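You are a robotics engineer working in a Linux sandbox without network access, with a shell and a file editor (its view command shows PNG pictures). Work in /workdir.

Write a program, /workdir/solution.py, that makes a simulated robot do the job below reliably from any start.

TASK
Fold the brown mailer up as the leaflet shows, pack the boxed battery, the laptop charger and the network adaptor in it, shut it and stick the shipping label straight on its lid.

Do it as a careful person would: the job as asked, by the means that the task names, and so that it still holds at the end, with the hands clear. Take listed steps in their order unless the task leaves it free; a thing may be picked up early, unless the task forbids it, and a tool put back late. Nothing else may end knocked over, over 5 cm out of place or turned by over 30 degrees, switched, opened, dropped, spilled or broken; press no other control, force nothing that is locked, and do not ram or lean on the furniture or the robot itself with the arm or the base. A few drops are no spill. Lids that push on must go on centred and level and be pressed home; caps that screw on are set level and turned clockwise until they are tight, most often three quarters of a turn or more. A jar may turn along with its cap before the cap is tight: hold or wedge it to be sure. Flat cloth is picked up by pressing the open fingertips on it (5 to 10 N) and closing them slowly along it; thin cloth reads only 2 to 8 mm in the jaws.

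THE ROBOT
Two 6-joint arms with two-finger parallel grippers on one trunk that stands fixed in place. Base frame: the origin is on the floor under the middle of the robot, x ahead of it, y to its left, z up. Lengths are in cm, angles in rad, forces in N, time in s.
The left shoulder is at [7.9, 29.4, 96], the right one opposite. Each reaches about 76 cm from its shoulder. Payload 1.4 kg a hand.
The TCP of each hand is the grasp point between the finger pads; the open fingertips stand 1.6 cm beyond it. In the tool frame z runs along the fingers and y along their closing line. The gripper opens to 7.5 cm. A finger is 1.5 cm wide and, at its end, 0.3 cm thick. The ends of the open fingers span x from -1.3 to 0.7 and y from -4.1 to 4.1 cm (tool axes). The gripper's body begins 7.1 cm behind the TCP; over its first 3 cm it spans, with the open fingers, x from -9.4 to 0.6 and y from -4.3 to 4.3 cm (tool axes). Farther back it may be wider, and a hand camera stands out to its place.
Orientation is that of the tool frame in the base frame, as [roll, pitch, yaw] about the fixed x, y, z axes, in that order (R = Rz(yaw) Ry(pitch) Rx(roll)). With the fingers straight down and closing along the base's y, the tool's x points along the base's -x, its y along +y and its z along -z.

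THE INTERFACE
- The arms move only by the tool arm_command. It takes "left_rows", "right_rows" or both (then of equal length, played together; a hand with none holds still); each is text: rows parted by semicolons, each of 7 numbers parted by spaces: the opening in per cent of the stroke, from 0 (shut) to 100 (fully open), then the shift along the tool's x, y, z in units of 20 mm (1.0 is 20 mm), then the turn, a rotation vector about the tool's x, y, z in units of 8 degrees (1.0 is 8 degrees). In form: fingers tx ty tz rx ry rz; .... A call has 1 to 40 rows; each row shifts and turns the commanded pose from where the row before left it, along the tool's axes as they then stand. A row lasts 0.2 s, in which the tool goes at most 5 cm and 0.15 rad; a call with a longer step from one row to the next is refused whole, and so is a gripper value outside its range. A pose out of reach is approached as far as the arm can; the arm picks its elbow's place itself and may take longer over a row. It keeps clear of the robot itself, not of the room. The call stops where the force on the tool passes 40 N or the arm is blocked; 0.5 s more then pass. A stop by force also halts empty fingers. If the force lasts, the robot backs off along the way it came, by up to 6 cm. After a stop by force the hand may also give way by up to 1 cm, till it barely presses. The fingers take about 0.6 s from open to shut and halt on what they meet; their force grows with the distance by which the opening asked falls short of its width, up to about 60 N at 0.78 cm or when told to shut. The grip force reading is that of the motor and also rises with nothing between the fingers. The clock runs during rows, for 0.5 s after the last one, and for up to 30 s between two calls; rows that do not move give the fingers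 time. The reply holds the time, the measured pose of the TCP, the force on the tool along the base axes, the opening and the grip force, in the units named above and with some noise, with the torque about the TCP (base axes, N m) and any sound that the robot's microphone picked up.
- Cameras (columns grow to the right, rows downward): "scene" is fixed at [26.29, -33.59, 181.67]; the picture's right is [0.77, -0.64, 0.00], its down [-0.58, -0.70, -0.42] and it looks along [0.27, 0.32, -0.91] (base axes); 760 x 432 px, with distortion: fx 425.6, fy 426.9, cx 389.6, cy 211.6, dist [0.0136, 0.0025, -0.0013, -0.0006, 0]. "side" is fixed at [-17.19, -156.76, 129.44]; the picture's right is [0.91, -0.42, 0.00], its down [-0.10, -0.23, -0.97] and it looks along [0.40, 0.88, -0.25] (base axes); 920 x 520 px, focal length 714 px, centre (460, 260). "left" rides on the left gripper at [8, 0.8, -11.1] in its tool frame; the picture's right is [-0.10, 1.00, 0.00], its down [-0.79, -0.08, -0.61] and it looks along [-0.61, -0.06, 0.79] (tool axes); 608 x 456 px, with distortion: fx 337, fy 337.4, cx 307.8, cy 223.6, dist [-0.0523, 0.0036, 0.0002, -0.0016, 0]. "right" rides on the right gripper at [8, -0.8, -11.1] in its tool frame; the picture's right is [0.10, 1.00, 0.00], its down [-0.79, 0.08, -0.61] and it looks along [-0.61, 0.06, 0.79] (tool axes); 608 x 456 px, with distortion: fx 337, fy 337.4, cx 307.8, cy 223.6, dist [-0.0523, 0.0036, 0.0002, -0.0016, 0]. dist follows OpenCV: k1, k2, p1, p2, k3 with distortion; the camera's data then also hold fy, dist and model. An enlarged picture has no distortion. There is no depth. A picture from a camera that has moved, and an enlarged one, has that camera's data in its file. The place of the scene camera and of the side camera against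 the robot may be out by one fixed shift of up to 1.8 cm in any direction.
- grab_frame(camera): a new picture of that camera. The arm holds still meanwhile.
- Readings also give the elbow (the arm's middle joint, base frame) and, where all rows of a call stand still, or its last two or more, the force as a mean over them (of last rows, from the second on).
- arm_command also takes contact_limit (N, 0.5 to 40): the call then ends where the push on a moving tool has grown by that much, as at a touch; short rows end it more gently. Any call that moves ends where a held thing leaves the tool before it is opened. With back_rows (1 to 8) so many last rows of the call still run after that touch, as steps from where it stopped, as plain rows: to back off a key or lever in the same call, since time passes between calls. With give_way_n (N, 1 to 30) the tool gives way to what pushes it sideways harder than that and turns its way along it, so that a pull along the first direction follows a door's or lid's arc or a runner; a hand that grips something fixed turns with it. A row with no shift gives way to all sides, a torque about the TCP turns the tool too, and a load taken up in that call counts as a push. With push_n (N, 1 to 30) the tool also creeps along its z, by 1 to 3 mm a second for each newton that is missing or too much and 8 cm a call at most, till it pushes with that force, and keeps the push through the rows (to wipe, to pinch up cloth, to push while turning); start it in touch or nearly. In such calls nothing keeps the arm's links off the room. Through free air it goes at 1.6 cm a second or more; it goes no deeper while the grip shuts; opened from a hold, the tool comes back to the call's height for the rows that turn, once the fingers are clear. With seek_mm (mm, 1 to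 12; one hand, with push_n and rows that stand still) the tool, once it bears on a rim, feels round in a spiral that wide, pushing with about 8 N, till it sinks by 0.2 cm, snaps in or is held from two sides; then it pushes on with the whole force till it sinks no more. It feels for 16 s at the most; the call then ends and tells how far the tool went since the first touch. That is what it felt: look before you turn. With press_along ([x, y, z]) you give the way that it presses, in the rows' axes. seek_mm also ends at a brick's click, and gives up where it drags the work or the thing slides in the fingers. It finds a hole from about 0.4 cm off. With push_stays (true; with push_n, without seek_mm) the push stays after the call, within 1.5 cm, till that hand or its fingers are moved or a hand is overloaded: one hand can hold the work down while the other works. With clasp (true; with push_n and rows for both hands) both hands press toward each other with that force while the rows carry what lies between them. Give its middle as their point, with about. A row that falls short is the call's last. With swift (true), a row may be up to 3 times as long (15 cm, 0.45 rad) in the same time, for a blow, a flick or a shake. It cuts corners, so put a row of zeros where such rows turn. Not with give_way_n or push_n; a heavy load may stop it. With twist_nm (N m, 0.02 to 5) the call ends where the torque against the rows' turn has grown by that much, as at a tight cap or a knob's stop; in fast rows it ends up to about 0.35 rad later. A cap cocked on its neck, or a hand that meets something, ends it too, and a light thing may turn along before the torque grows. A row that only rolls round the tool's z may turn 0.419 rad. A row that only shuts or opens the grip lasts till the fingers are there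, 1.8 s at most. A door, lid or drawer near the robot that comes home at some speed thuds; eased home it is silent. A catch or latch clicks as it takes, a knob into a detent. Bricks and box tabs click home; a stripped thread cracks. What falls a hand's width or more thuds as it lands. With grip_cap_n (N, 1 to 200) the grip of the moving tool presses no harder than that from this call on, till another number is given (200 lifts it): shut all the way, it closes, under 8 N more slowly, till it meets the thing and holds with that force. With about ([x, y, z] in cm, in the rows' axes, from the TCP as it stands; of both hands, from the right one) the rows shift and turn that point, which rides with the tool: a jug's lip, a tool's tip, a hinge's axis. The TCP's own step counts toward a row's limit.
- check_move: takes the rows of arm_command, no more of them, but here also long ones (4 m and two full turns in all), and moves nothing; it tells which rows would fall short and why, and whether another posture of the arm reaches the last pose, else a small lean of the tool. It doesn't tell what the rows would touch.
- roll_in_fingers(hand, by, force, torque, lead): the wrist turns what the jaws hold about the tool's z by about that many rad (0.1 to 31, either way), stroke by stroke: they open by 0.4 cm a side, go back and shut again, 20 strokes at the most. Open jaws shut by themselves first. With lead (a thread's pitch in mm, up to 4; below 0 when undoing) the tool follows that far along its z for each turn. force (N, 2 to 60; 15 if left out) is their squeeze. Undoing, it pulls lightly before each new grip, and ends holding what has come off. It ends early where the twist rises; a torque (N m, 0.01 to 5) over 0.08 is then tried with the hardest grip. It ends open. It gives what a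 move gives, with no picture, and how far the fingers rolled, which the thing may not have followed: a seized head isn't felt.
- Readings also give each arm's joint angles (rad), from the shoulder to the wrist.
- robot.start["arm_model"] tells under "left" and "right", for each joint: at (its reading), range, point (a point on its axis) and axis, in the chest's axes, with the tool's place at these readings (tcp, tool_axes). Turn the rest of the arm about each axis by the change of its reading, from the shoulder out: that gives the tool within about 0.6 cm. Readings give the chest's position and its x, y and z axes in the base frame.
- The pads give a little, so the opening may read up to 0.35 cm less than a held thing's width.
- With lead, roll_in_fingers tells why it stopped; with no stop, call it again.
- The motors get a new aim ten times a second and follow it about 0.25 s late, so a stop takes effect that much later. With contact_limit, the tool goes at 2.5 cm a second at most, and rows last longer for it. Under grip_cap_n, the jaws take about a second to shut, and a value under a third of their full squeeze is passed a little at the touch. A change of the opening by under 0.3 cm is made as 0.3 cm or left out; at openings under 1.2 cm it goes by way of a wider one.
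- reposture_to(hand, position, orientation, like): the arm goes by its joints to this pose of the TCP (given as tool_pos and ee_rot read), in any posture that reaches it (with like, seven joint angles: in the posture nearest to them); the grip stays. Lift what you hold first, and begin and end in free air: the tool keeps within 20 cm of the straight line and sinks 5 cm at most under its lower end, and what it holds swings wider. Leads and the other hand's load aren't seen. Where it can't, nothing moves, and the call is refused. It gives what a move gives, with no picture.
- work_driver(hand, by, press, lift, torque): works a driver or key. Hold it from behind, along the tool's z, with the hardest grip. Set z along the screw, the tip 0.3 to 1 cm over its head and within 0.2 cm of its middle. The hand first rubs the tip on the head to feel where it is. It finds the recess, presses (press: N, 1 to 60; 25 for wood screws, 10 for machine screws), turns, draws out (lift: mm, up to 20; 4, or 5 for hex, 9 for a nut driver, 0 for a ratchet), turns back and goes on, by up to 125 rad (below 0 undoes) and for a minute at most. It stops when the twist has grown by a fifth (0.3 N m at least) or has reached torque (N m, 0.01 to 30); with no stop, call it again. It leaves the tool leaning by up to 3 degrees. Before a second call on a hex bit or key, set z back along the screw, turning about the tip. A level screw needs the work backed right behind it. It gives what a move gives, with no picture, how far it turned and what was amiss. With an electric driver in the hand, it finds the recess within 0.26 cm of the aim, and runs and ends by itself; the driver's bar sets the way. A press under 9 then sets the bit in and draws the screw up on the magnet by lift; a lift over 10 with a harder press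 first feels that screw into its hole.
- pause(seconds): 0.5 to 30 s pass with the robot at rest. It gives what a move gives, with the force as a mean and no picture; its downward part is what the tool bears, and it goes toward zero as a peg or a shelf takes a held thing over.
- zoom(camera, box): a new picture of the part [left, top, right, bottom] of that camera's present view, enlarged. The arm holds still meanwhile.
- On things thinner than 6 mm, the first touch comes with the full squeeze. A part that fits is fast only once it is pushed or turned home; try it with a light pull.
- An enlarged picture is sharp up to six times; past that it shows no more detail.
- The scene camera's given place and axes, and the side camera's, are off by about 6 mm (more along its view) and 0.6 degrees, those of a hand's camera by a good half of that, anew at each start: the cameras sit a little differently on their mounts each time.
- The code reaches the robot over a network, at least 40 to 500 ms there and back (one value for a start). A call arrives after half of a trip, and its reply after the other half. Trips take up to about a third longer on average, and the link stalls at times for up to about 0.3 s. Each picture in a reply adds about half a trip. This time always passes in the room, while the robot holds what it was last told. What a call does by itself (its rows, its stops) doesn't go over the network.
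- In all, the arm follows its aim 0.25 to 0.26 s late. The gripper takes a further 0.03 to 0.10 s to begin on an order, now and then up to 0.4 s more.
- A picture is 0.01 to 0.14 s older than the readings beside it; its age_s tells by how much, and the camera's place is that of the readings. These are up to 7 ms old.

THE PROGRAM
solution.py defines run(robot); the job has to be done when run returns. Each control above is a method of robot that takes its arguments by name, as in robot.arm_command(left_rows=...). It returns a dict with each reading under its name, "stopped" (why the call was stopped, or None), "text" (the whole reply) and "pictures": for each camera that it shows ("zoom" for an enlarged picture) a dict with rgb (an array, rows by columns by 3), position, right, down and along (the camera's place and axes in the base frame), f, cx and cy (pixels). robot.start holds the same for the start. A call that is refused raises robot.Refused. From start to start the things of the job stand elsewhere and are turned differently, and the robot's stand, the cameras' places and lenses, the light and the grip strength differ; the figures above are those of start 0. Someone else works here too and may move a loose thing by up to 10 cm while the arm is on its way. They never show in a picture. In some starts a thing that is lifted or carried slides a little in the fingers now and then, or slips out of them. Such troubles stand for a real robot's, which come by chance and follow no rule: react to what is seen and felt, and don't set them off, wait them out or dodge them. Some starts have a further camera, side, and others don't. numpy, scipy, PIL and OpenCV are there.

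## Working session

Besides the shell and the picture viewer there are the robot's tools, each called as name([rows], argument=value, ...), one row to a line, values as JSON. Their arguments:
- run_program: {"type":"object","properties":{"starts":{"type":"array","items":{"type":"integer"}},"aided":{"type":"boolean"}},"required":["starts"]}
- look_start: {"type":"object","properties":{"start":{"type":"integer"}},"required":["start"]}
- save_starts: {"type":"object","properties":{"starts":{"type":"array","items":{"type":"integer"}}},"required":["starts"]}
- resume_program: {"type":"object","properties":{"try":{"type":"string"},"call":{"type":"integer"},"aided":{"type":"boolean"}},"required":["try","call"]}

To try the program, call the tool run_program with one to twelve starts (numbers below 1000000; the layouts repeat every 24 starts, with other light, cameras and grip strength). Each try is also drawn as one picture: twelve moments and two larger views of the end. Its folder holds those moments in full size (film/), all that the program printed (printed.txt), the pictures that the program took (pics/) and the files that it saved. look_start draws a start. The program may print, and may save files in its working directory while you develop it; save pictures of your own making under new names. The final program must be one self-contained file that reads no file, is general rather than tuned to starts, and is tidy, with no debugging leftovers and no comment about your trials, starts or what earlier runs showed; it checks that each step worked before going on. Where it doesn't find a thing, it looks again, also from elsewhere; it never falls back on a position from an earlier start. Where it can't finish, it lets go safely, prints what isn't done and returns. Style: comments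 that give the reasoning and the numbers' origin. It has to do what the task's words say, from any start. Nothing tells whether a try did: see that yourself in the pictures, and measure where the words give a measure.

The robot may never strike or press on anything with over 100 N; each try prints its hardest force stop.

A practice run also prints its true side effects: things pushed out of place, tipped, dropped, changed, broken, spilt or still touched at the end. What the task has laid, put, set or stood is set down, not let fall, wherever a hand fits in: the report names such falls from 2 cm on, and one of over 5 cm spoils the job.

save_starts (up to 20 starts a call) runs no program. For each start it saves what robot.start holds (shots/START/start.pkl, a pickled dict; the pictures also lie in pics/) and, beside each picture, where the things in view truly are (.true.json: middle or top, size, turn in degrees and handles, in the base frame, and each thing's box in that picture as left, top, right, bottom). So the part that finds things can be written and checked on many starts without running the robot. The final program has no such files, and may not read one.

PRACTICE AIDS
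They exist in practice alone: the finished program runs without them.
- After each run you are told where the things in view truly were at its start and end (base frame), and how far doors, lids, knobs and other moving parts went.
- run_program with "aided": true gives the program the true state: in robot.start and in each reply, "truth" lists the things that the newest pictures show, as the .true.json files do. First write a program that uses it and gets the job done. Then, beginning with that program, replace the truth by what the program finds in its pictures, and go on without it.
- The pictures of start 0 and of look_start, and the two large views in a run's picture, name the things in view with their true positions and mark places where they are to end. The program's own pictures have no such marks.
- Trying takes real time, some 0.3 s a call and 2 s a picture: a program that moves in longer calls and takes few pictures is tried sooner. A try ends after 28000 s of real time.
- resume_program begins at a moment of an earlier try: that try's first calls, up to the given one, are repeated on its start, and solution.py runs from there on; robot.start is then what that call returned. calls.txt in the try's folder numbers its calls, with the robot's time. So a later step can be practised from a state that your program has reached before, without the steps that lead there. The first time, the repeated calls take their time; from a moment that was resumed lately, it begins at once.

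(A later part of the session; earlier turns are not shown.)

```bash
cd /workdir; cat src/*.py
```

```text
import itertools
import math
import re

import cv2
import numpy as np
from scipy.optimize import least_squares
from scipy.spatial import ConvexHull
from scipy.spatial.distance import cdist
from scipy.spatial.transform import Rotation

# ---------------------------------------------------------------------------
# Geometry helpers. Lengths are in cm; poses are 4 x 4 matrices.
# ---------------------------------------------------------------------------
SIDES = ("left", "right")
UP = np.array([0.0, 0.0, 1.0])
rad = math.radians


def unit(v):
    v = np.asarray(v, float)
    return v / np.linalg.norm(v)


def rot(vector):
    return cv2.Rodrigues(np.asarray(vector, float))[0]


def rotvec(R):
    return Rotation.from_matrix(R).as_rotvec()


def pose(R=None, p=(0, 0, 0)):
    T = np.eye(4)
    if R is not None:
        T[:3, :3] = R
    T[:3, 3] = p
    return T


def inv(T):
    return pose(T[:3, :3].T, -T[:3, :3].T @ T[:3, 3])


def apply(T, points):
    return np.asarray(points, float) @ T[:3, :3].T + T[:3, 3]


def shifted(T, d):
    return pose(T[:3, :3], T[:3, 3] + np.asarray(d, float))


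def blend(A, B, t):
    turn = rotvec(A[:3, :3].T @ B[:3, :3])
    return pose(A[:3, :3] @ rot(turn * t), A[:3, 3] * (1 - t) + B[:3, 3] * t)


def wrap(a):
    return (a + math.pi) % (2 * math.pi) - math.pi


def frame(z, x):
    """Tool axes with the fingers along z and the tool's x as near to x as that allows."""
    z = unit(z)
    y = unit(np.cross(z, x))
    return np.column_stack([np.cross(y, z), y, z])


# ---------------------------------------------------------------------------
# Arm kinematics: robot.start["arm_model"] turned back to zero readings. The
# left arm's joints 1, 5 and 6 count the other way round; here both arms use
# the right arm's signs, and joint 5 is counted from its middle.
# ---------------------------------------------------------------------------
SHOULDER = {"left": np.array([6.0, 30.0, 96.0]), "right": np.array([6.0, -30.0, 96.0])}
LINKS = np.array([[0, 0, 0], [2.0, 0, 0], [0, 0, 26.4], [-6.0, 0, 24.5], [0, 0, 7.4], [0, 0, 0]])
JOINT_AXES = np.array([[0, 0, 1], [0, 1, 0], [0, 1, 0], [0, 1, 0], [1, 0, 0], [0, 0, 1]], float)
WRIST_TO_TCP = np.array([4.4, 0.0, 16.63])
JOINT_LOW = np.array([-2.58, -1.536, 0.035, -1.536, -1.536, -2.059])
JOINT_HIGH = np.array([2.58, 2.059, 3.054, 1.536, 1.536, 2.059])


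def joints_of(reply, side):
    q = reply[side + "_joint angles"]
    s = 1 if side == "right" else -1
    return np.array([s * q[0], q[1], q[3], q[4], s * (q[5] - math.pi / 2), s * q[6]])


def chain(side, q):
    """The frames of the six links and, last, of the tool."""
    T, frames = pose(p=SHOULDER[side]), []
    for link, axis, angle in zip(LINKS, JOINT_AXES, q):
        T = T @ pose(rot(axis * angle), link)
        frames.append(T)
    return frames + [T @ pose(p=WRIST_TO_TCP)]


def solve_arm(side, T):
    """Elbow-up joint angles for a tool pose, and how much room (rad) the tightest joint has left."""
    w = T[:3, 3] - T[:3, :3] @ WRIST_TO_TCP - SHOULDER[side]
    q1 = math.atan2(w[1], w[0])
    c, s = math.cos(q1), math.sin(q1)
    M = np.array([[c, s, 0], [-s, c, 0], [0, 0, 1]]) @ T[:3, :3]
    q5 = -math.asin(min(1.0, max(-1.0, M[1, 2])))
    pitch = math.atan2(M[0, 2], M[2, 2]) % (2 * math.pi)
    q6 = math.atan2(M[1, 0], M[1, 1])
    r = math.hypot(w[0], w[1]) - LINKS[1, 0] - LINKS[4, 2] * math.sin(pitch)
    h = w[2] - LINKS[4, 2] * math.cos(pitch)
    upper, fore = LINKS[2, 2], math.hypot(LINKS[3, 0], LINKS[3, 2])
    bend = (r * r + h * h - upper ** 2 - fore ** 2) / (2 * upper * fore)
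    elbow = math.acos(min(1.0, max(-1.0, bend)))
    q2 = math.atan2(r, h) - math.atan2(fore * math.sin(elbow), upper + fore * math.cos(elbow))
    q3 = elbow - math.atan2(LINKS[3, 0], LINKS[3, 2])
    q = np.array([q1, q2, q3, pitch - q2 - q3, q5, q6])
    # A nearly straight elbow counts as a limit too: there the arm has no reach to spare.
    return q, min((q - JOINT_LOW).min(), (JOINT_HIGH - q).min(), (0.97 - bend) * 3)


# ---------------------------------------------------------------------------
# The mailer. Its own frame lies on the table under the middle of its bottom
# panel: X along its length, Y from the front wall to the lid, Z up. Outlines
# are those of the flat die-cut blank, measured in enlarged pictures.
# ---------------------------------------------------------------------------
TABLE_Z = 74.0
BOARD = 0.3


def mirrored(points):
    return [(-x, y) for x, y in points[::-1]]


def both_halves(points):
    return points + mirrored(points)


def die_line():
    """name -> (parent, point on the crease, its axis, outline); a positive turn folds a panel up."""
    panels = {
        "bottom": (None, (0, 0), (0, 0), both_halves([(10.32, -4.9), (10.32, 4.9)])),
        "front": ("bottom", (0, -4.9), (-1, 0), both_halves([(9.98, -12.12), (9.98, -4.9)])),
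        "back": ("bottom", (0, 4.9), (1, 0), both_halves([(9.98, 4.9), (9.98, 12.2)])),
        "lid": ("back", (0, 12.2), (1, 0), both_halves([(9.22, 12.2), (9.22, 21.68)])),
        "flap": ("lid", (0, 21.68), (1, 0), both_halves(
            [(8.68, 21.68), (8.68, 26.15), (8.52, 26.98), (8.05, 27.67), (7.33, 28.14), (6.5, 28.3)])),
    }
    ear = [(9.98, 5.23), (13.94, 5.23), (14.35, 5.64), (14.35, 10.36), (11.87, 11.83), (9.98, 11.98)]
    ends = {
        "front ear": ("front", 9.98, [(x, -y) for x, y in ear[::-1]]),
        "back ear": ("back", 9.98, ear),
        "outer": ("bottom", 10.32, [(10.32, -4.9), (10.8, -5.02), (17.62, -5.02), (17.62, 5.02),
                                    (10.8, 5.02), (10.32, 4.9)]),
        "top": ("outer", 17.62, [(17.62, -4.62), (18.31, -4.62), (18.31, 4.62), (17.62, 4.62)]),
        "inner": ("top", 18.31, [(18.31, -4.62), (25.22, -4.32), (25.22, 4.32), (18.31, 4.62)]),
        "wing": ("lid", 9.22, [(9.22, 12.46), (10.24, 12.56), (11.28, 12.93), (12.34, 13.47), (13.4, 14.27),
                               (14.42, 15.23), (15.48, 16.48), (15.48, 18.77), (9.22, 21.0)]),
    }
    for name, (parent, x, outline) in ends.items():
        for side, s in (("left", -1), ("right", 1)):
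            up = parent if parent in panels else side + " " + parent
            panels[side + " " + name] = (up, (s * x, 0), (0, -s), outline if s > 0 else mirrored(outline))
    return panels


PANELS = die_line()
CREASES = [name for name in PANELS if name != "bottom"]


def panel_frames(angles):
    """Where each panel's flat coordinates lie in the mailer's frame, for crease angles in degrees."""
    frames = {"bottom": pose(p=(0, 0, BOARD / 2))}
    for name in CREASES:
        parent, point, axis, _ = PANELS[name]
        R = rot(np.array([*axis, 0.0]) * rad(angles.get(name, 0.0)))
        p = np.array([*point, 0.0])
        frames[name] = frames[parent] @ pose(R, p - R @ p)
    return frames


# ---------------------------------------------------------------------------
# Pictures
# ---------------------------------------------------------------------------
class View:
    """A picture with its camera: T is the camera's pose (x right, y down, z along)."""

    def __init__(self, picture):
        self.rgb = np.asarray(picture["rgb"])
        axes = np.column_stack([picture["right"], picture["down"], picture["along"]])
        u, _, vt = np.linalg.svd(axes)
        self.T = pose(u @ vt, picture["position"])
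        self.f = np.array([picture["f"], picture.get("fy", picture["f"])], float)
        self.c = np.array([picture["cx"], picture["cy"]], float)
        self.dist = np.array(picture.get("dist", np.zeros(5)), float)
        self.size = np.array(self.rgb.shape[1::-1])

    def project(self, points, T=None):
        P = apply(inv(self.T if T is None else T), points)
        n = P[..., :2] / np.maximum(P[..., 2:], 1e-3)
        k1, k2, p1, p2, _ = self.dist
        x, y = n[..., 0], n[..., 1]
        r2 = np.minimum(x * x + y * y, 3.0)
        k = 1 + k1 * r2 + k2 * r2 * r2
        d = np.stack([x * k + 2 * p1 * x * y + p2 * (r2 + 2 * x * x),
                      y * k + p1 * (r2 + 2 * y * y) + 2 * p2 * x * y], -1)
        return d * self.f + self.c

    def rays(self, pixels, T=None):
        K = np.array([[self.f[0], 0, self.c[0]], [0, self.f[1], self.c[1]], [0, 0, 1]])
        pixels = np.asarray(pixels, float)
        n = cv2.undistortPoints(pixels.reshape(-1, 1, 2), K, self.dist).reshape(pixels.shape)
        return np.concatenate([n, np.ones_like(n[..., :1])], -1) @ (self.T if T is None else T)[:3, :3].T

    def on_plane(self, pixels, z):
        d = self.rays(pixels)
        return self.T[:3, 3] + d * ((z - self.T[2, 3]) / d[..., 2:])


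# ---------------------------------------------------------------------------
# The robot's shape as balls (x, y, z, radius), for keeping clear of things
# ---------------------------------------------------------------------------
def ball_row(a, b, radius, gap=None):
    a, b = np.array(a, float), np.array(b, float)
    n = math.ceil(np.linalg.norm(b - a) / (gap or radius)) + 1
    return np.column_stack([np.linspace(a, b, n), np.full(n, radius)])


def finger_balls():
    """One finger with its pad at y = 0: a triangular plate that thickens toward the hand."""
    rows = []
    for z in (1.45, 1.0, 0.5, 0.0, -0.6, -1.2, -2.0, -2.8, -3.6, -4.4, -5.3):
        r = np.interp(z, (-5.7, -1.2, 1.6), (2.5, 0.7, 0.3)) / 2
        back = np.interp(z, (-5.5, -3.9, 1.6), (-9.4, -5.5, -0.5))
        rows.append(ball_row((0.65 - r, r, z), (back + r, r, z), r, max(0.6, 1.5 * r)))
    return np.vstack(rows)


FINGER = finger_balls()
PALM = np.vstack([ball_row((-0.6, y, -7.6), (-8.2, y, -7.6), 1.35, 1.9) for y in (-3.1, -1.0, 1.0, 3.1)]
                 + [ball_row((-4.4, 0, -10.5), (-4.4, 0, -14.5), 3.2, 2.0),
                    ball_row((-8.6, 0, -9.8), (-8.6, 0, -10.2), 1.5),
                    ball_row((-1.0, 0, -11.5), (7.0, 0, -11.5), 0.8, 1.2)])


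def hand_balls(side, opening):
    """In the tool's frame; opening in per cent."""
    one = FINGER + (0, opening * 0.0375, 0, 0)
    camera = [[8.5, 0.8 if side == "left" else -0.8, -11.6, 2.0]]
    return np.vstack([one, one * (1, -1, 1, 1), PALM, camera])


def placed(T, balls):
    return np.column_stack([apply(T, balls[:, :3]), balls[:, 3]])


WRIST = np.vstack([ball_row((0, 0, -1.5), (0, 0, 0), 3.4), ball_row((-3.0, 0, 0), (-7.0, 0, 0), 3.3)])
WRIST_LINK = np.vstack([ball_row((0, -1.5, 0), (0, 1.5, 0), 3.8), ball_row((-2.5, 0, 2.0), (-4.5, 0, 5.0), 3.0)])
FOREARM = ball_row((-6.0, 0, 3.0), (-6.0, 0, 22.0), 3.4)


def arm_balls(side, T, opening):
    """Hand, wrist and forearm in the base frame."""
    frames = chain(side, solve_arm(side, T)[0])
    wrist = pose(frames[3][:3, :3], frames[4][:3, 3])
    return np.vstack([placed(T, hand_balls(side, opening)), placed(wrist, WRIST),
                      placed(frames[3], WRIST_LINK), placed(frames[2], FOREARM)])


def gap_between(a, b):
    return (cdist(a[:, :3], b[:, :3]) - a[:, 3:] - b[:, 3]).min()


def gaps_to_mailer(balls, frames, names=PANELS):
    """The least gap between balls (in the mailer's frame) and each panel; all outlines are convex."""
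    gaps = {}
    for name in names:
        P = apply(inv(frames[name]), balls[:, :3])
        normals, offsets = OUTLINE_PLANES[name]
        beside = np.maximum((P[:, :2] @ normals.T - offsets).max(1), 0)
        gaps[name] = (np.hypot(beside, np.maximum(abs(P[:, 2]) - BOARD / 2, 0)) - balls[:, 3]).min()
    return gaps


def outline_planes(outline):
    hull = ConvexHull(outline).equations
    return hull[:, :2], -hull[:, 2]


OUTLINE_PLANES = {name: outline_planes(panel[3]) for name, panel in PANELS.items()}


def gap_to_trunk(balls):
    """The slab that carries the arms and the arms' feet, as large as check_move takes them."""
    x, y, z, r = balls.T
    slab = np.hypot(np.maximum(x - 16, 0), np.maximum(np.maximum(z - 86, 78 - z), 0))
    foot = np.hypot(np.maximum(np.hypot(x - 6, abs(y) - 30) - 13, 0), np.maximum(np.maximum(z - 94, 80 - z), 0))
    return (np.minimum(slab, foot) - r).min()


STIFFNESS = np.array([80.0, 80.0, 80.0, 10.0, 10.0, 10.0])
TIP = np.array([0.0, 0.0, 1.6])


def jacobian(side, q):
    """Metres that the fingertips move for a radian of each joint."""
    frames = chain(side, q)
    tip = apply(frames[-1], TIP)
    axes = np.array([F[:3, :3] @ axis for F, axis in zip(frames, JOINT_AXES)])
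    return np.hstack([np.cross(axes, [tip - F[:3, 3] for F in frames[:6]]), axes]).T / 100


def wrench(T, force, point=TIP):
    """A force at a point of the tool, as a force at the fingertips and a moment (N cm)."""
    return np.concatenate([force, np.cross(T[:3, :3] @ (point - TIP), force)])


def padded(push):
    return np.concatenate([push, np.zeros(6 - len(push))])


class Calibration:
    """How an arm truly stands: zero errors of its joints, a small shift and tilt of its foot,
    and the seat of its camera."""

    def __init__(self, side, x=None):
        x = np.zeros(17) if x is None else x
        self.side, self.x, self.offsets = side, x, x[:6]
        S = pose(p=SHOULDER[side])
        self.foot = S @ pose(rot([x[6], x[7], 0]), x[8:11]) @ inv(S)
        self.seat = pose(rot(x[11:14]), x[14:17])

    def true_pose(self, T):
        return self.foot @ chain(self.side, solve_arm(self.side, T)[0] + self.offsets)[-1]

    def joints(self, T):
        return solve_arm(self.side, inv(self.foot) @ T)[0] - self.offsets

    def command(self, T, push=None):
        q = self.joints(T)
        if push is not None:
            q = q + jacobian(self.side, q).T @ padded(push) / STIFFNESS
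        return chain(self.side, np.clip(q, JOINT_LOW + 0.02, JOINT_HIGH - 0.02))[-1]


class Robot:
    def __init__(self, robot):
        self.robot = robot
        self.reply = robot.start
        self.cal = {s: Calibration(s) for s in SIDES}
        self.cmd = {s: self.read(s) for s in SIDES}
        self.goal = dict(self.cmd)
        self.push = {s: np.zeros(3) for s in SIDES}
        self.grip = {s: 100.0 for s in SIDES}

    def read(self, side):
        R = Rotation.from_euler("xyz", self.reply[side + "_ee_rot"]).as_matrix()
        return pose(R, self.reply[side + "_tool_pos"])

    def at(self, side):
        return self.cal[side].true_pose(self.read(side))

    def aim(self, side):
        return self.goal[side]

    def set_cal(self, side, cal):
        self.cal[side] = cal
        self.goal[side] = cal.true_pose(self.cmd[side])

    def force(self, side):
        return np.array(self.reply[side + "_contact_force"])

    def felt(self, side):
        q = solve_arm(side, self.read(side))[0]
        torque = (solve_arm(side, self.cmd[side])[0] - q) * STIFFNESS
        w = 1 / np.array([0.3, 0.3, 0.3, 0.07, 0.07, 0.07])
        return np.linalg.lstsq(jacobian(side, q)[:3].T * w[:, None], torque * w, rcond=None)[0]

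    def steps(self, side, goals, speed, grip=None):
        out, A, F = [], self.goal[side], padded(self.push[side])
        g = self.grip[side] if grip is None else grip
        for goal in goals:
            B, G, *rest = goal if isinstance(goal, tuple) else (goal, np.zeros(3))
            h = rest[0] if rest else g
            G = padded(G)
            n = max(np.linalg.norm(B[:3, 3] - A[:3, 3]) / (speed * 0.2), np.linalg.norm((G - F)[:3]) / 2.5, abs(h - g) / 12,
                    np.linalg.norm(rotvec(A[:3, :3].T @ B[:3, :3])) / min(0.12, 0.03 + speed * 0.01), 1)
            n = math.ceil(n - 1e-6)
            out += [(blend(A, B, (k + 1) / n), F + (G - F) * (k + 1) / n, g + (h - g) * (k + 1) / n) for k in range(n)]
            A, F, g = B, G, h
        return out

    def play(self, plans, carrying=False, **options):
        n = max(len(p) for p in plans.values())
        plans = {s: p + [p[-1]] * (n - len(p)) for s, p in plans.items()}
        for s, p in plans.items():
            room = min(solve_arm(s, row[0])[1] for row in p)
            if room < 0.06:
                print('!! tight', s, round(room, 2), min((solve_arm(s, row[0]) for row in p), key=lambda a: a[1])[0])
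        track = {s: plans.get(s, [(self.goal[s], 0, self.grip[s])] * n) for s in SIDES}
        gap = min(gap_between(*(arm_balls(s, track[s][k][0], track[s][k][2]) for s in SIDES)) for k in range(0, n, 2))
        for s, p in plans.items():
            g = min(gap_to_trunk(arm_balls(s, row[0], row[2])) for row in p)
            if g < 1:
                print('!! trunk', s, round(g, 1))
        if gap < 2:
            print('!! hands', round(gap, 1))
        todo = [{s: p[k] for s, p in plans.items()} for k in range(n)]
        while todo:
            rows, index = {s: [] for s in todo[0]}, []
            for k, step in enumerate(todo):
                goals = {s: self.cal[s].command(T, F) for s, (T, F, _) in step.items()}
                # The interface takes 5 cm and 0.15 rad a row; a longer step is cut up.
                parts = math.ceil(max(max(np.linalg.norm(D[:3, 3]) / 4.5, np.linalg.norm(rotvec(D[:3, :3])) / 0.14, 1)
                                      for D in (inv(self.cmd[s]) @ C for s, C in goals.items())))
                if index and len(index) + parts > 40:
                    break
                for s, C in goals.items():
                    first = self.cmd[s]
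                    for i in range(parts):
                        mid = blend(first, C, (i + 1) / parts)
                        D = inv(self.cmd[s]) @ mid
                        row = [step[s][2], *(D[:3, 3] / 2.0), *(rotvec(D[:3, :3]) / rad(8))]
                        rows[s].append(" ".join("%.5f" % v for v in row))
                        self.cmd[s] = mid
                    self.goal[s], self.push[s], self.grip[s] = step[s]
                index += [k] * parts
            self.reply = self.robot.arm_command(**{s + "_rows": ";".join(r) for s, r in rows.items()}, **options)
            if "short" in self.reply["text"]:
                print('!! short', [l for l in self.reply["text"].split(chr(10)) if 'short' in l])
            stopped = self.reply["stopped"]
            if not stopped:
                todo = todo[index[-1] + 1:]
                continue
            # A stop sets the command of both arms back to where they stand.
            idle = {s: (self.goal[s], self.push[s], self.grip[s]) for s in SIDES}
            for s in SIDES:
                self.cmd[s], self.goal[s], self.push[s] = self.read(s), self.at(s), np.zeros(3)
            if "left the tool" not in stopped or carrying:
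                return stopped
            print('   (left the tool)', stopped[:40])
            row = re.search(r"row (\d+)", stopped)
            done = index[min(int(row.group(1)), len(index)) - 1] if row else index[-1]
            todo = [{**idle, **step} for step in todo[done:]]
        return None

    def move(self, side, goals, speed=15, grip=None, **options):
        if not isinstance(goals, list):
            goals = [goals]
        return self.play({side: self.steps(side, goals, speed, grip)}, **options)

    def picture(self, camera):
        self.last = self.robot.grab_frame(camera=camera)
        return self.last["pictures"][camera]


# ---------------------------------------------------------------------------
# Choosing how to hold a hand
# ---------------------------------------------------------------------------
def ori(tx, ty, az):
    """Tool axes in the mailer's frame: the fingers point down, swung tx degrees toward +X and ty toward +Y;
    the camera stands toward the front (az = 0), the right (90) or the left (-90)."""
    return rot([rad(ty), -rad(tx), 0]) @ frame(-UP, [math.sin(rad(az)), -math.cos(rad(az)), 0])


def H(B, p, Rm, tip=TIP):
    return B @ pose(Rm, np.array(p, float) - Rm @ tip)


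def margins(side, B, T, opening, frames=None, other=None, tip=TIP, skip=(), zone=2.0):
    room = solve_arm(side, T)[1]
    if room < 0:
        return dict(room=room * 20 - 1)
    balls = arm_balls(side, T, opening)
    m = dict(room=room * 20, trunk=gap_to_trunk(balls))
    d = np.minimum(*(np.linalg.norm(balls[:, :3] - apply(T, tip * (1, s, 1)), axis=1) for s in (1, -1)))
    near = placed(inv(B), balls[d > zone])
    w = np.minimum(d[d > zone] / 8, 1)
    m["table"] = ((near[:, 2] - near[:, 3]) / w).min()
    for fr in frames or ():
        for n in fr:
            if n not in skip:
                P = apply(inv(fr[n]), near[:, :3])
                N, o = OUTLINE_PLANES[n]
                g = np.hypot(np.maximum((P[:, :2] @ N.T - o).max(1), 0), np.maximum(abs(P[:, 2]) - .15, 0))
                m[n] = min(m.get(n, 99), ((g - near[:, 3]) / w).min())
    if other is not None:
        m["other"] = gap_between(balls, other) - 1
    return m


def swept(side, poses, opening):
    balls = np.vstack([arm_balls(side, T, opening) for T in poses])
    return balls[np.unique(np.round(balls / (1.5, 1.5, 1.5, 0.7)), axis=0, return_index=True)[1]]


def choose(side, B, path, opening, tx=range(-60, 61, 15), ty=range(-30, 76, 15), az=range(-180, 180, 30),
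           other=None, tip=TIP, skip=(), cap=2.5, ok=None, top=1, zone=2.0):
    """path: (point, [angles, ...]) pairs."""
    path = [(p, [panel_frames(a) for a in states]) for p, states in path]
    order = [0, len(path) - 1] + list(range(1, len(path) - 1)) if len(path) > 1 else [0]
    found, floor = [], -3
    for option in itertools.product(tx, ty, az):
        Rm = ori(*option)
        if ok and not ok(Rm):
            continue
        worst, total = (99, ""), 0
        for i in order:
            m = margins(side, B, H(B, path[i][0], Rm, tip), opening, path[i][1], other, tip, skip, zone)
            k = min(m, key=m.get)
            worst = min(worst, (m[k], "%s@%d" % (k, i)))
            total += sum(min(v - cap - 3, 0) for v in m.values()) / len(path)
            if worst[0] < floor:
                break
        else:
            found.append((min(worst[0], cap) + 0.01 * total, worst, option))
            floor = max(floor, min(worst[0], cap) - (0.3 if top == 1 else 1.5))
    found.sort(reverse=True)
    print("   choose", side, [(f[2], round(float(f[1][0]), 1), f[1][1]) for f in found[:top]])
    return ori(*found[0][2])
```

```bash
cd /workdir; cat exp/dbg.py exp/cal4.py exp/base.py
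```

```text
import pickle
np.set_printoptions(precision=2,suppress=True,linewidth=220)
def truth(reply):
    return {t['name'].replace('brown mailer ',''):t for t in reply['truth']}
def true_box(reply):
    m=truth(reply)['brown mailer']
    return pose(rot(UP*rad(m['yaw'])),[m['centre'][0],m['centre'][1],74.0])
def angs(reply):
    t=truth(reply); m=t.get('brown mailer',{})
    return '%s %s %s | '%(' '.join(map(str,m.get('centre',[]))),m.get('yaw'),m.get('tilt'))+' '.join('%s%s%.0f'%(''.join(w[0] for w in n.split()),'=' if n in t else '~',v) for n,v in sorted(SEEN.items()) if abs(v)>1.5 and (not SHOW or any(w in n for w in SHOW)))
TIP=np.array([0,0,1.6])
def hand(B,p,z,x,tip=TIP):
    Rm=frame(z,x); return B@pose(Rm,np.array(p,float)-Rm@tip)
def say(R,B,side,tag='',tip=TIP):
    T=inv(B)@R.at(side); A=inv(B)@R.aim(side)
    print(tag,side[0],'t=%.0f'%R.reply['clock'],np.round(apply(T,tip),1),'err',np.round(apply(T,tip)-apply(A,tip),1),'F',np.round(R.felt(side)@B[:3,:3],1),(R.reply['stopped'] or '')[:90],'|',angs(R.reply) if 'truth' in R.reply else '')
def shot(R,B,cam='scene',p=(0,4,3),r=30):
    v=View(R.robot.start['pictures'][cam]) if not hasattr(R,'views') else R.views[cam]
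    P=apply(B,p); c=v.project(P); h=r*v.f[0]/np.linalg.norm(P-v.T[:3,3])
    R.last=R.robot.zoom(camera=cam,box=[float(max(0,c[0]-h)),float(max(0,c[1]-h*.57)),float(min(v.size[0],c[0]+h)),float(min(v.size[1],c[1]+h*.57))])
    return R.last['pictures']['zoom']
import builtins
_log=[]
def print(*a,**k):
    with open('log.txt','a') as f: builtins.print(*a,file=f)
def ang(R,n): return SEEN.get(n,77.7)
import base64
RESUME=None
HEARD=[]; SEEN={}; SHOW=[]
def note(r):
    if 'truth' not in r: return
    t=truth(r); SEEN.update({n:v['now'] for n,v in t.items() if 'now' in v})
    if 'brown mailer' not in t: return
    Rb=true_box(r)[:3,:3]
    for w,sg in (('front',-1),('back',1)):
        if w+' wall' in t: continue
        for sd,k in SG.items():
            n='%s %s ear'%(sd,w)
            if n in t:
                a=np.array(t[n]['axis'])@Rb*(-k)*sg; SEEN[w+' wall']=np.degrees(np.arctan2(a[2],a[1]*sg)); break
        else:
            if w=='back' and 'lid' in t:
                p=apply(inv(true_box(r)),t['lid']['pivot']); SEEN['back wall']=np.degrees(np.arctan2(p[2]-.15,p[1]-4.9))
class Counting:
    def __init__(s,robot,n=0): s._r=robot; s.n=n; s.start=robot.start; s.Refused=robot.Refused
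    def __getattr__(s,name):
        f=getattr(s._r,name)
        def g(**k):
            r=f(**k); s.n+=1
            note(r)
            snd=[l for l in r['text'].replace('. ',chr(10)).split(chr(10)) if any(w in l.lower() for w in ('sound','click','thud','crack','heard'))]
            if snd: print('   SOUND',s.n,snd[:1] if len(snd[0])<40 else 'x'); HEARD.extend(snd)
            return r
        return g
def steps_run(robot,steps):
    robot=Counting(robot); R=setup(robot); names=[f.__name__ for f in steps]; first=0
    if RESUME:
        st=pickle.loads(base64.b64decode(RESUME)); robot.n=st['n']; first=names.index(st['done'])+1
        R.cmd,R.goal,R.push,R.grip,R.mem=st['state']; SEEN.update(st.get('seen',{})); R.views={c:View(p) for c,p in st['cams'].items()}; cams=st['cams']
    else:
        R.mem={}; cams={c:{**robot.start['pictures'][c],'rgb':np.zeros(np.shape(robot.start['pictures'][c]['rgb'])[:2]+(0,))} for c in ('scene','side')}; R.views={c:View(p) for c,p in cams.items()}
    SEEN.update({n:v['now'] for n,v in truth(robot.start).items() if 'now' in v and (n not in SEEN)} if 'truth' in robot.start else {})
    for f in steps[first:]:
        print('==',f.__name__); r=f(R)
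        pickle.dump(dict(seen=SEEN,n=robot.n,done=f.__name__,state=(R.cmd,R.goal,R.push,R.grip,R.mem),cams=cams),open('state_%s.pkl'%f.__name__,'wb'))
        if r is False: break
def box(R):
    t=truth(R.reply)
    if 'brown mailer' in t: R.mem['B']=true_box(R.reply)
    B=R.mem['B']; return B,(lambda *f: B[:3,:3]@np.array(f,float))
SG={'left':-1,'right':1}
def both(R,fn,speed=15,grip=None):
    return R.play({s:R.steps(s,fn(s,SG[s]),speed,grip) for s in SIDES})
def hold(R,side,p,Rm,force=20,grip=0,above=6):
    B,V=box(R); p=np.array(p,float)
    R.move(side,H(B,p+[0,0,above],Rm),grip=grip)
    R.move(side,[H(B,p+[0,0,1.5],Rm)],speed=10)
    R.move(side,[H(B,p,Rm),(H(B,p,Rm),V(0,0,-force))],speed=4); say(R,B,side,'hold')
def unhold(R,side,up=8):
    R.move(side,[R.aim(side),shifted(R.aim(side),[0,0,up])],speed=10)
CAL4={'left': [0.007178, -0.005386, 0.001911, -0.032505, 0.001529, 0.059013, 0.009718, -0.003599, -1.090844, -0.58031, 0.047185, -0.005429, -0.001093, -0.000427, 0.026776, -0.15672, 0.258585], 'right': [0.022128, -0.00105, 0.009754, 0.00716, 0.051494, 0.03613, -0.004564, -0.013216, 0.483411, 0.033682, -0.319354, -0.006355, -0.000543, -0.000936, 0.162349, 0.173508, 0.134904]}
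SCENE4=[[0.999958, 0.009143, 0.000422, -0.09654], [-0.009136, 0.999843, -0.015171, 2.639678], [-0.000561, 0.015166, 0.999885, -0.567703], [0.0, 0.0, 0.0, 1.0]]
def setup(robot):
    R=Robot(robot)
    for s in SIDES: R.set_cal(s,Calibration(s,np.array(CAL4[s])))
    return R
def pull(R):
    B,V=box(R); G=pose(rot(UP*rad(-90)),[42.3,-1,74])
    P=lambda B,k,y,z: hand(B,[k*17,y,z],[0,.25,-1],[k,-.3,0])
    both(R,lambda s,k:[P(B,k,6.5,5)],grip=0)
    both(R,lambda s,k:[P(B,k,6.5,.3),(P(B,k,6.5,.1),V(0,0,-2))],4)
    both(R,lambda s,k:[(P(blend(B,G,t),k,5.3,.1),V(0,-2.2,-2)) for t in (0,.25,.5,.75,1)],4)
    both(R,lambda s,k:[P(G,k,6.5,.5),P(G,k,6.5,8)],8); say(R,G,'right')
def resync(R,side):
    T=R.read(side); R.reply=R.robot.reposture_to(hand=side,position=[float(v) for v in T[:3,3]],orientation=[float(v) for v in Rotation.from_matrix(T[:3,:3]).as_euler('xyz')])
    R.cmd[side]=T; R.goal[side]=R.cal[side].true_pose(T); R.push[side]=np.zeros(3)
def arc(a,r,X,off=.45): return np.array([X,-4.9-r*np.cos(rad(a))-off*np.sin(rad(a)),max(.15,.15+r*np.sin(rad(a))-off*np.cos(rad(a)))])
def keyed(keys):
    ks=sorted(keys); v=np.array([keys[k] for k in ks],float)
    return lambda a: ori(*[np.interp(a,ks,v[:,i]) for i in range(3)])
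class Push:
    def __init__(s,R,side,B,crease,panel,point,keys,moment,rest=None,tip=TIP,floor=.25):
        s.__dict__.update(locals()); s.ori=keyed(keys); s.rest=rest or {}
        _,p,ax,_=PANELS[crease]; s.r=abs(np.cross([*ax,0],np.array(point)-[*p,0])[2])
    def geo(s,a):
        F=panel_frames({**s.rest,s.crease:a})[s.panel]; p=apply(F,s.point); p[2]=max(p[2],s.floor); return p,F[:3,2]
    def at(s,a,k=1.,out=0):
        p,n=s.geo(a); return (H(s.B,p-n*out,s.ori(a),s.tip),s.B[:3,:3]@n*k*s.moment/s.r)
    def now(s,a0):
        t=apply(inv(s.B)@s.R.at(s.side),s.tip); A=np.arange(a0-60,a0+30,.5)
        return A[np.argmin([abs((t-s.geo(a)[0])@s.geo(a)[1]) for a in A])]
    def go(s,a0,a1,k0=1,k1=1,speed=8,**o):
        n=max(1,int(abs(a1-a0)/6)); s.R.move(s.side,[s.at(a0+(a1-a0)*i/n,k0+(k1-k0)*i/n) for i in range(n+1)],speed=speed,**o)
    def lead(s,a0,a1,step=15,cap=14,speed=8):
        s.corr=getattr(s,'corr',np.zeros(3))
        def W(a):
            Q=s.B[:3,:3]@panel_frames({**s.rest,s.crease:a})[s.panel][:3,:3]; T,F=s.at(a,np.interp(a,(0,45,90,140),(.2,.75,1,1.3))); F=F+Q@s.corr
            return T,F*min(1,cap/np.linalg.norm(F)),Q
        A=np.linspace(a0,a1,int(np.ceil(abs(a1-a0)/step))+1); out=''
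        for a,b in zip(A,A[1:]):
            for i in range(3):
                s.R.move(s.side,[W(c)[:2] for c in (np.linspace(a,b,4)[1:] if i==0 else [b])],speed=speed); T,F,Q=W(b)
                e=(apply(T,s.tip)-apply(s.R.at(s.side),s.tip))@Q; s.corr=s.corr+2*(e-np.clip(e,-.15,.15))
                if np.linalg.norm(e)<.6: break
            out+=' %.0f:%d:%.0f'%(b,i,np.linalg.norm(F))
        print('  lead',out,s.corr.round(1))
    def apex(s,a,k=1):
        for i in range(3):
            e=a-s.now(a); say(s.R,s.B,s.side,'apex %.0f e %.1f k %.2f'%(a,e,k),s.tip)
            if e<2: break
            k+=min(rad(e)*s.r*2.2*s.r/s.moment,1.); s.R.move(s.side,[s.at(a,k)])
        return k
def crack(R):
    B,V=box(R)
    op=40; Rm=ori(0,8,-90); tip=np.array([0.,-op*.0375*np.sign(Rm[1,1]),1.6]); X=-4
    P=lambda y,z: H(B,[X,y,z],Rm,tip)
    E=lambda a,r=17.02: P(4.9-r*np.cos(rad(a)),r*np.sin(rad(a))+.05)
    R.move('left',P(-13,8),grip=op)
    hold(R,'right',[2,8,.3],ori(-35,10,10),20)
    push=6
    for attempt in range(3):
        R.move('left',[P(-13,2)])
        R.move('left',[P(-13,.05),(P(-13,.05),V(0,0,-2.5)),(E(0),V(0,push+1,-2.5))],speed=3); say(R,B,'left','',tip)
        F=lambda a: (lambda c,s: V(0,push*c+2*s,2*c-push*s))(np.cos(rad(a)),np.sin(rad(a)))
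        R.move('left',[(E(a),F(a)) for a in range(3,46,3)],speed=8); say(R,B,'left',45,tip)
        ok=np.linalg.norm(apply(R.at('left'),tip)-apply(E(45),tip))<1.5
        R.move('left',[E(45),E(25,19),P(-14.5,4)],speed=8); say(R,B,'left','off',tip)
        if ok: break
def front(R):
    B,V=box(R); X=-5; Rm=ori(16,35,-90)
    R.move('left',[H(B,[X,-13.8,3],Rm),H(B,[X,-13.8,.5],Rm)],grip=0,speed=8)
    R.move('left',[H(B,[X,-10.6,.5],Rm)],speed=4); say(R,B,'left','in')
    unhold(R,'right',4); say(R,B,'left','free')
    hold(R,'right',[1,0,.3],ori(-11,3,17),20,above=5); B,V=box(R); say(R,B,'left','held')
    P=Push(R,'left',B,'front','front',(X,-4.9-5.6,-.5),{0:(16,35,-90),90:(22,40,-90)},26)
    P.go(5,30,.5,1.2,speed=5); say(R,B,'left',30)
    P.go(30,60,1.2,1,speed=5); say(R,B,'left',60)
    P.go(60,90); k=P.apex(90)
    P.go(90,35,k,0); say(R,B,'left','back')
    unhold(R,'right',3); hold(R,'right',[2,3.8,.3],ori(-21,3,0),20,above=3)
def M(k,p): return np.array(p,float)*(k,1,1)
def O(k,tx,ty,az): return ori(k*tx,ty,k*az)
def wait(R,t): R.reply=R.robot.pause(seconds=t)
def wg(R,side): return 'w%.2f g%.0f'%(R.reply[side+'_gripper_width'],R.reply[side+'_grip_force'])
def other(side): return 'left' if side=='right' else 'right'
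def walls(R):
    return {n:ang(R,n+' wall') for n in ('front','back')}
def lidpush(R,side,B):
    k=SG[side]; return Push(R,side,B,'back','flap',(k*8.7,24.5,-.9),{a:(-k*x,y,-k*z) for a,(x,y,z) in {12:(42,34,15),60:(62,22,15),100:(55,5,15)}.items()},28,tip=np.array([.3,0,-1.2]))
def back(R):
    B,V=box(R)
    unhold(R,'right',3); hold(R,'right',[7,0.5,.3],ori(-35,8,80),20,above=3); B,V=box(R)
    P=lidpush(R,'left',B); T=P.at(9,0)[0]
    R.move('left',[H(B,[-16,-5,14],ori(30,30,0)),shifted(T,V(-6,-2,7)),shifted(T,V(-5,0,0))])
    R.move('left',[T],speed=4)
    P.go(9,30,0,1,10); P.go(30,70,1,1,12); say(R,B,'left',70,P.tip)
    P.go(70,35,1,0,15)
    R.move('right',[R.aim('right'),shifted(R.aim('right'),V(3,0,3))])
    B,V=box(R); hold(R,'right',[20.5,0,.3],ori(-40,0,90),25,100,above=3); B,V=box(R); P.B=B
    P.go(35,90,0,1,15); P.go(90,105,speed=15)
    def at(a,l,n,x,y,key,Mo,mu=0):
        F=panel_frames({'back':a,'lid':l})[n]; return H(B,apply(F,(x,y,-.5)),ori(*key)),B[:3,:3]@(F[:3,2]-mu*F[:3,1])*Mo/(y-4.9)
    R.move('left',[at(*w) for w in ((104,10,'flap',-6.5,23.5,(42,-8,15),30),(112,8,'lid',-6,19.5,(37,-12,15),30,.4),(122,4,'lid',-5,15,(33,-12,15),30,.4),(131,0,'back',-3,11.6,(28,-12,15),30,.4),(138,0,'back',-3,11.4,(28,-8,15),50),(144,0,'back',-3,11.4,(28,-4,15),90))],speed=8)
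    wait(R,4); say(R,B,'left','apex')
    R.move('left',[at(130,0,'back',-3,11.4,(28,-8,15),20),at(112,0,'lid',-5,15,(33,-12,15),10),at(95,0,'flap',-6.5,23.5,(42,-8,15),3),at(78,0,'flap',-8,23.5,(55,0,15),0)],speed=12); say(R,B,'left','back')
    R.move('left',[shifted(R.aim('left'),V(-10,0,0)),H(B,[-18,-3,16],ori(40,10,0)),H(B,[-12,-10,12],ori(20,20,-60))])
def over(R):
    B,V=box(R); X=4
    P=Push(R,'left',B,'front','front',(X,-4.9-6,-.5),{0:(16,35,-90),90:(22,40,-90)},24)
    R.move('left',[H(B,(X-3,-13,9),ori(16,20,-90)),H(B,(X,-14,1.5),P.ori(0)),P.at(15,0)[0]])
    P.go(15,90,0,1,12); P.go(90,133,1,1.3,12); P.go(133,143,1.3,3.3); wait(R,4); say(R,B,'left','apex')
    P.go(143,70,2,0,15); say(R,B,'left','back')
    R.move('left',[H(B,[X,-10,11],P.ori(90)),park(B,-1)]); unhold(R,'right',6)
def park(B,k): return H(B,M(k,[22,-5,16]),O(k,-30,15,45))
def pinch(R,side,force=15,lean=0):
    k=SG[side]; B,V=box(R); a=walls(R)['front']-lean
    Rm=rot([rad(90-a),0,0])@O(k,-20,0,90); p=apply(panel_frames({'front':a})['front'],(k*6,-4.9-4.2,0))
    T=H(B,p,Rm)
    R.move(side,[park(B,k),shifted(T,V(k*1,-.5,6)),T],grip=55)
    R.move(side,[T]*4,grip=0,grip_cap_n=200)
    C=B@pose(p=(0,-4.9,.15)); T=C@pose(rot([-rad(88-lean-a),0,0]))@inv(C)@T
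    R.move(side,[(T,V(0,0,-force))]); say(R,B,side,'pinch '+wg(R,side))
def unpinch(R,side):
    k=SG[side]; B,V=box(R); T=R.aim(side)
    R.move(side,[T]); R.move(side,[T]*3,grip=45); R.move(side,[shifted(T,V(k,-.5,6)),park(B,k)])
def ears(R,side):
    k=SG[side]
    for which,y,key in (('front',-1,(-58,15,-10)),('back',1,(-55,35,-30))):
        B,V=box(R); name='%s %s ear'%(side,which); key=(k*key[0],key[1],k*key[2]); w=walls(R)
        P=Push(R,side,B,name,name,(k*13.1,y*6.8,-.6),{0:key},9,rest=w)
        T=P.at(-25,0)[0]
        R.move(side,[shifted(T,V(k*6,0,6)),shifted(T,V(k*3,0,1)),T],grip=0)
        P.go(-25,20,0,1,6); P.go(20,90,speed=6)
        if y>0: P.rest={**w,'back':70}
        P.go(90,138,speed=6); wait(R,3); say(R,B,side,138)
        P.go(138,70,1,0,10); R.move(side,[shifted(R.aim(side),V(k*6,0,3))]); say(R,B,side,'off')
def ears1(R): pinch(R,'right'); ears(R,'left')
def ears2(R): unpinch(R,'right'); pinch(R,'left'); ears(R,'right')
def upright(R,side):
    k=SG[side]; B,V=box(R); P=lidpush(R,side,B); T=P.at(52,0)[0]
    R.move(side,[H(B,M(k,(25,2,19)),O(k,-50,15,-10)),shifted(T,V(k*9,0,0)),T],grip=0); P.go(52,96,0,.6,15); say(R,B,side,'upright',P.tip); P.go(96,72,.5,0,15)
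    R.move(side,[shifted(R.aim(side),V(k*10,0,0)),H(B,M(k,(26,0,16)),O(k,-52,20,-8))]); say(R,B,side,'rest')
def wallat(B,side,o,t,op,key,f=1.,Y=-1.2):
    k=SG[side]; F=panel_frames({side+' outer':o,side+' top':t/2,side+' inner':t/2})[side+' inner']; p=apply(F,(k*np.interp(t,(10,60),(23.3,22.6)),Y,-.5)); p[2]=max(p[2],.5); Rm=O(k,*key)
    return H(B,p,Rm,np.array([0,-op*.0375*k*np.sign(Rm[0,1]),1.6])),B[:3,:3]@F[:3,2]*f,op
def side_up(R,side):
    k=SG[side]; o=other(side); B,V=box(R); T=R.aim(o); k0=(-52,20,-8); T0=wallat(B,side,0,0,0,k0,Y=-2)[0]
    R.move(side,[shifted(T0,V(k*5,0,5)),shifted(T0,V(k*5,0,0))],grip=0)
    R.move(o,[T,shifted(T,(0,0,3.8))],speed=6); say(R,B,o,'lifted')
    R.move(side,[T0],speed=10)
    R.move(o,[T,(T,V(0,0,-15))],speed=5); B,V=box(R)
    R.move(side,[wallat(B,side,a,0,0,k0,1.3,-2) for a in range(5,96,10)],speed=8); wait(R,2); say(R,B,side,95)
    R.move(side,[wallat(B,side,a,0,0,k0,0,-2) for a in range(85,34,-10)],speed=15); R.move(side,[H(B,M(k,(27,-2,12)),O(k,*k0))]); say(R,B,side,'off')
def roll(R,side):
    k=SG[side]; B,V=box(R); Y=2.5
    T0=wallat(B,side,12,0,0,(-52,28,-8),0,.8)[0]; R.move(side,[shifted(T0,V(k*7,-2,9)),shifted(T0,V(k*5,0,0)),T0],grip=0)
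    R.move(side,[wallat(B,side,a,0,0,(-52,28,-8),0,.8) for a in (20,30,40)]+[wallat(B,side,a,5,0,(-52,28+(a-45)/10,-8),1.3,.8) for a in range(55,96,10)],speed=10)
    KEY=lambda t:(np.interp(t,(10,90),(-52,-20)),np.interp(t,(10,90),(33,38)),np.interp(t,(10,90),(-8,0)))
    R.move(side,[wallat(B,side,90,t,min(100,(t-10)*2.5),KEY(t),2.5,np.interp(t,(10,90),(.8,2))) for t in range(10,101,10)],speed=6)
    def at(phi,r,F,w=None,tx=0):
        X=9.63-r*np.cos(rad(phi))-.15*np.sin(rad(phi)); z=7.45-r*np.sin(rad(phi))+.15*np.cos(rad(phi)); w=10.47-X if w is None else w
        Rm=O(k,tx,40,0); return H(B,(k*X,Y,z),Rm,np.array([0,-w/2*k*np.sign(Rm[0,1]),1.6])),V(k*F[0],0,F[1]),w/.075
    R.move(side,[at(15,4.5,(0,-3),6,-10),at(25,4.4,(-1,-4),5)]+[at(*a) for a in ((45,4.6,(-2,-4)),(58,5.,(-2,-3)),(70,5.,(-1,-2)),(80,4.9,(0,0)))],speed=3)
    T=at(90,4.9,(0,0))[0]
    R.move(side,[T]*4,grip=0); w0=R.reply[side+'_gripper_width']; say(R,B,side,'shut '+wg(R,side))
    T=at(90,5.2,(0,0))[0]; W=lambda f: wrench(T,V(0,0,-f),np.array([.3,0,-7.]))
    R.move(side,[T]*3,grip=22); HEARD.clear()
    for f,g in ((5,22),(5,.06),(28,.06),(28,22),(28,0),(28,22),(32,.1),(32,-.1)):
        R.move(side,[(T,W(f))]*2,grip=g if g>1 else (w0+g)/.075); print(f,g,wg(R,side),tab(R,side))
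        if HEARD: break
    R.move(side,[(T,W(f))]*3,grip=22); print(tab(R,side)); R.move(side,[T]); R.move(side,[T]*2,grip=40)
    R.move(side,[shifted(T,T[:3,2]*-9),park(B,k)]); say(R,B,side,'away')
def up1(R): side_up(R,'right')
def up2(R): unpinch(R,'left'); pinch(R,'right'); side_up(R,'left'); upright(R,'left')
def roll1(R): roll(R,'left')
def roll2(R): unpinch(R,'right'); pinch(R,'left'); roll(R,'right'); unpinch(R,'left'); B,V=box(R); shot(R,B,'scene',(0,0,5),20); say(R,B,'right','end')
PRESS=6
CAP={'left':7,'right':4}
def tab(R,side):
    o,t,i=[rad(ang(R,side+n)) for n in (' outer wall',' wall top',' inner wall')]
    return ' %.1f/%.1f/%.1f X%.2f z%.2f'%(*np.degrees([o,t,i]),10.32+7.3*np.cos(o)+.69*np.cos(o+t)+7.41*np.cos(o+t+i),.15+7.3*np.sin(o)+.69*np.sin(o+t)+7.41*np.sin(o+t+i))
```

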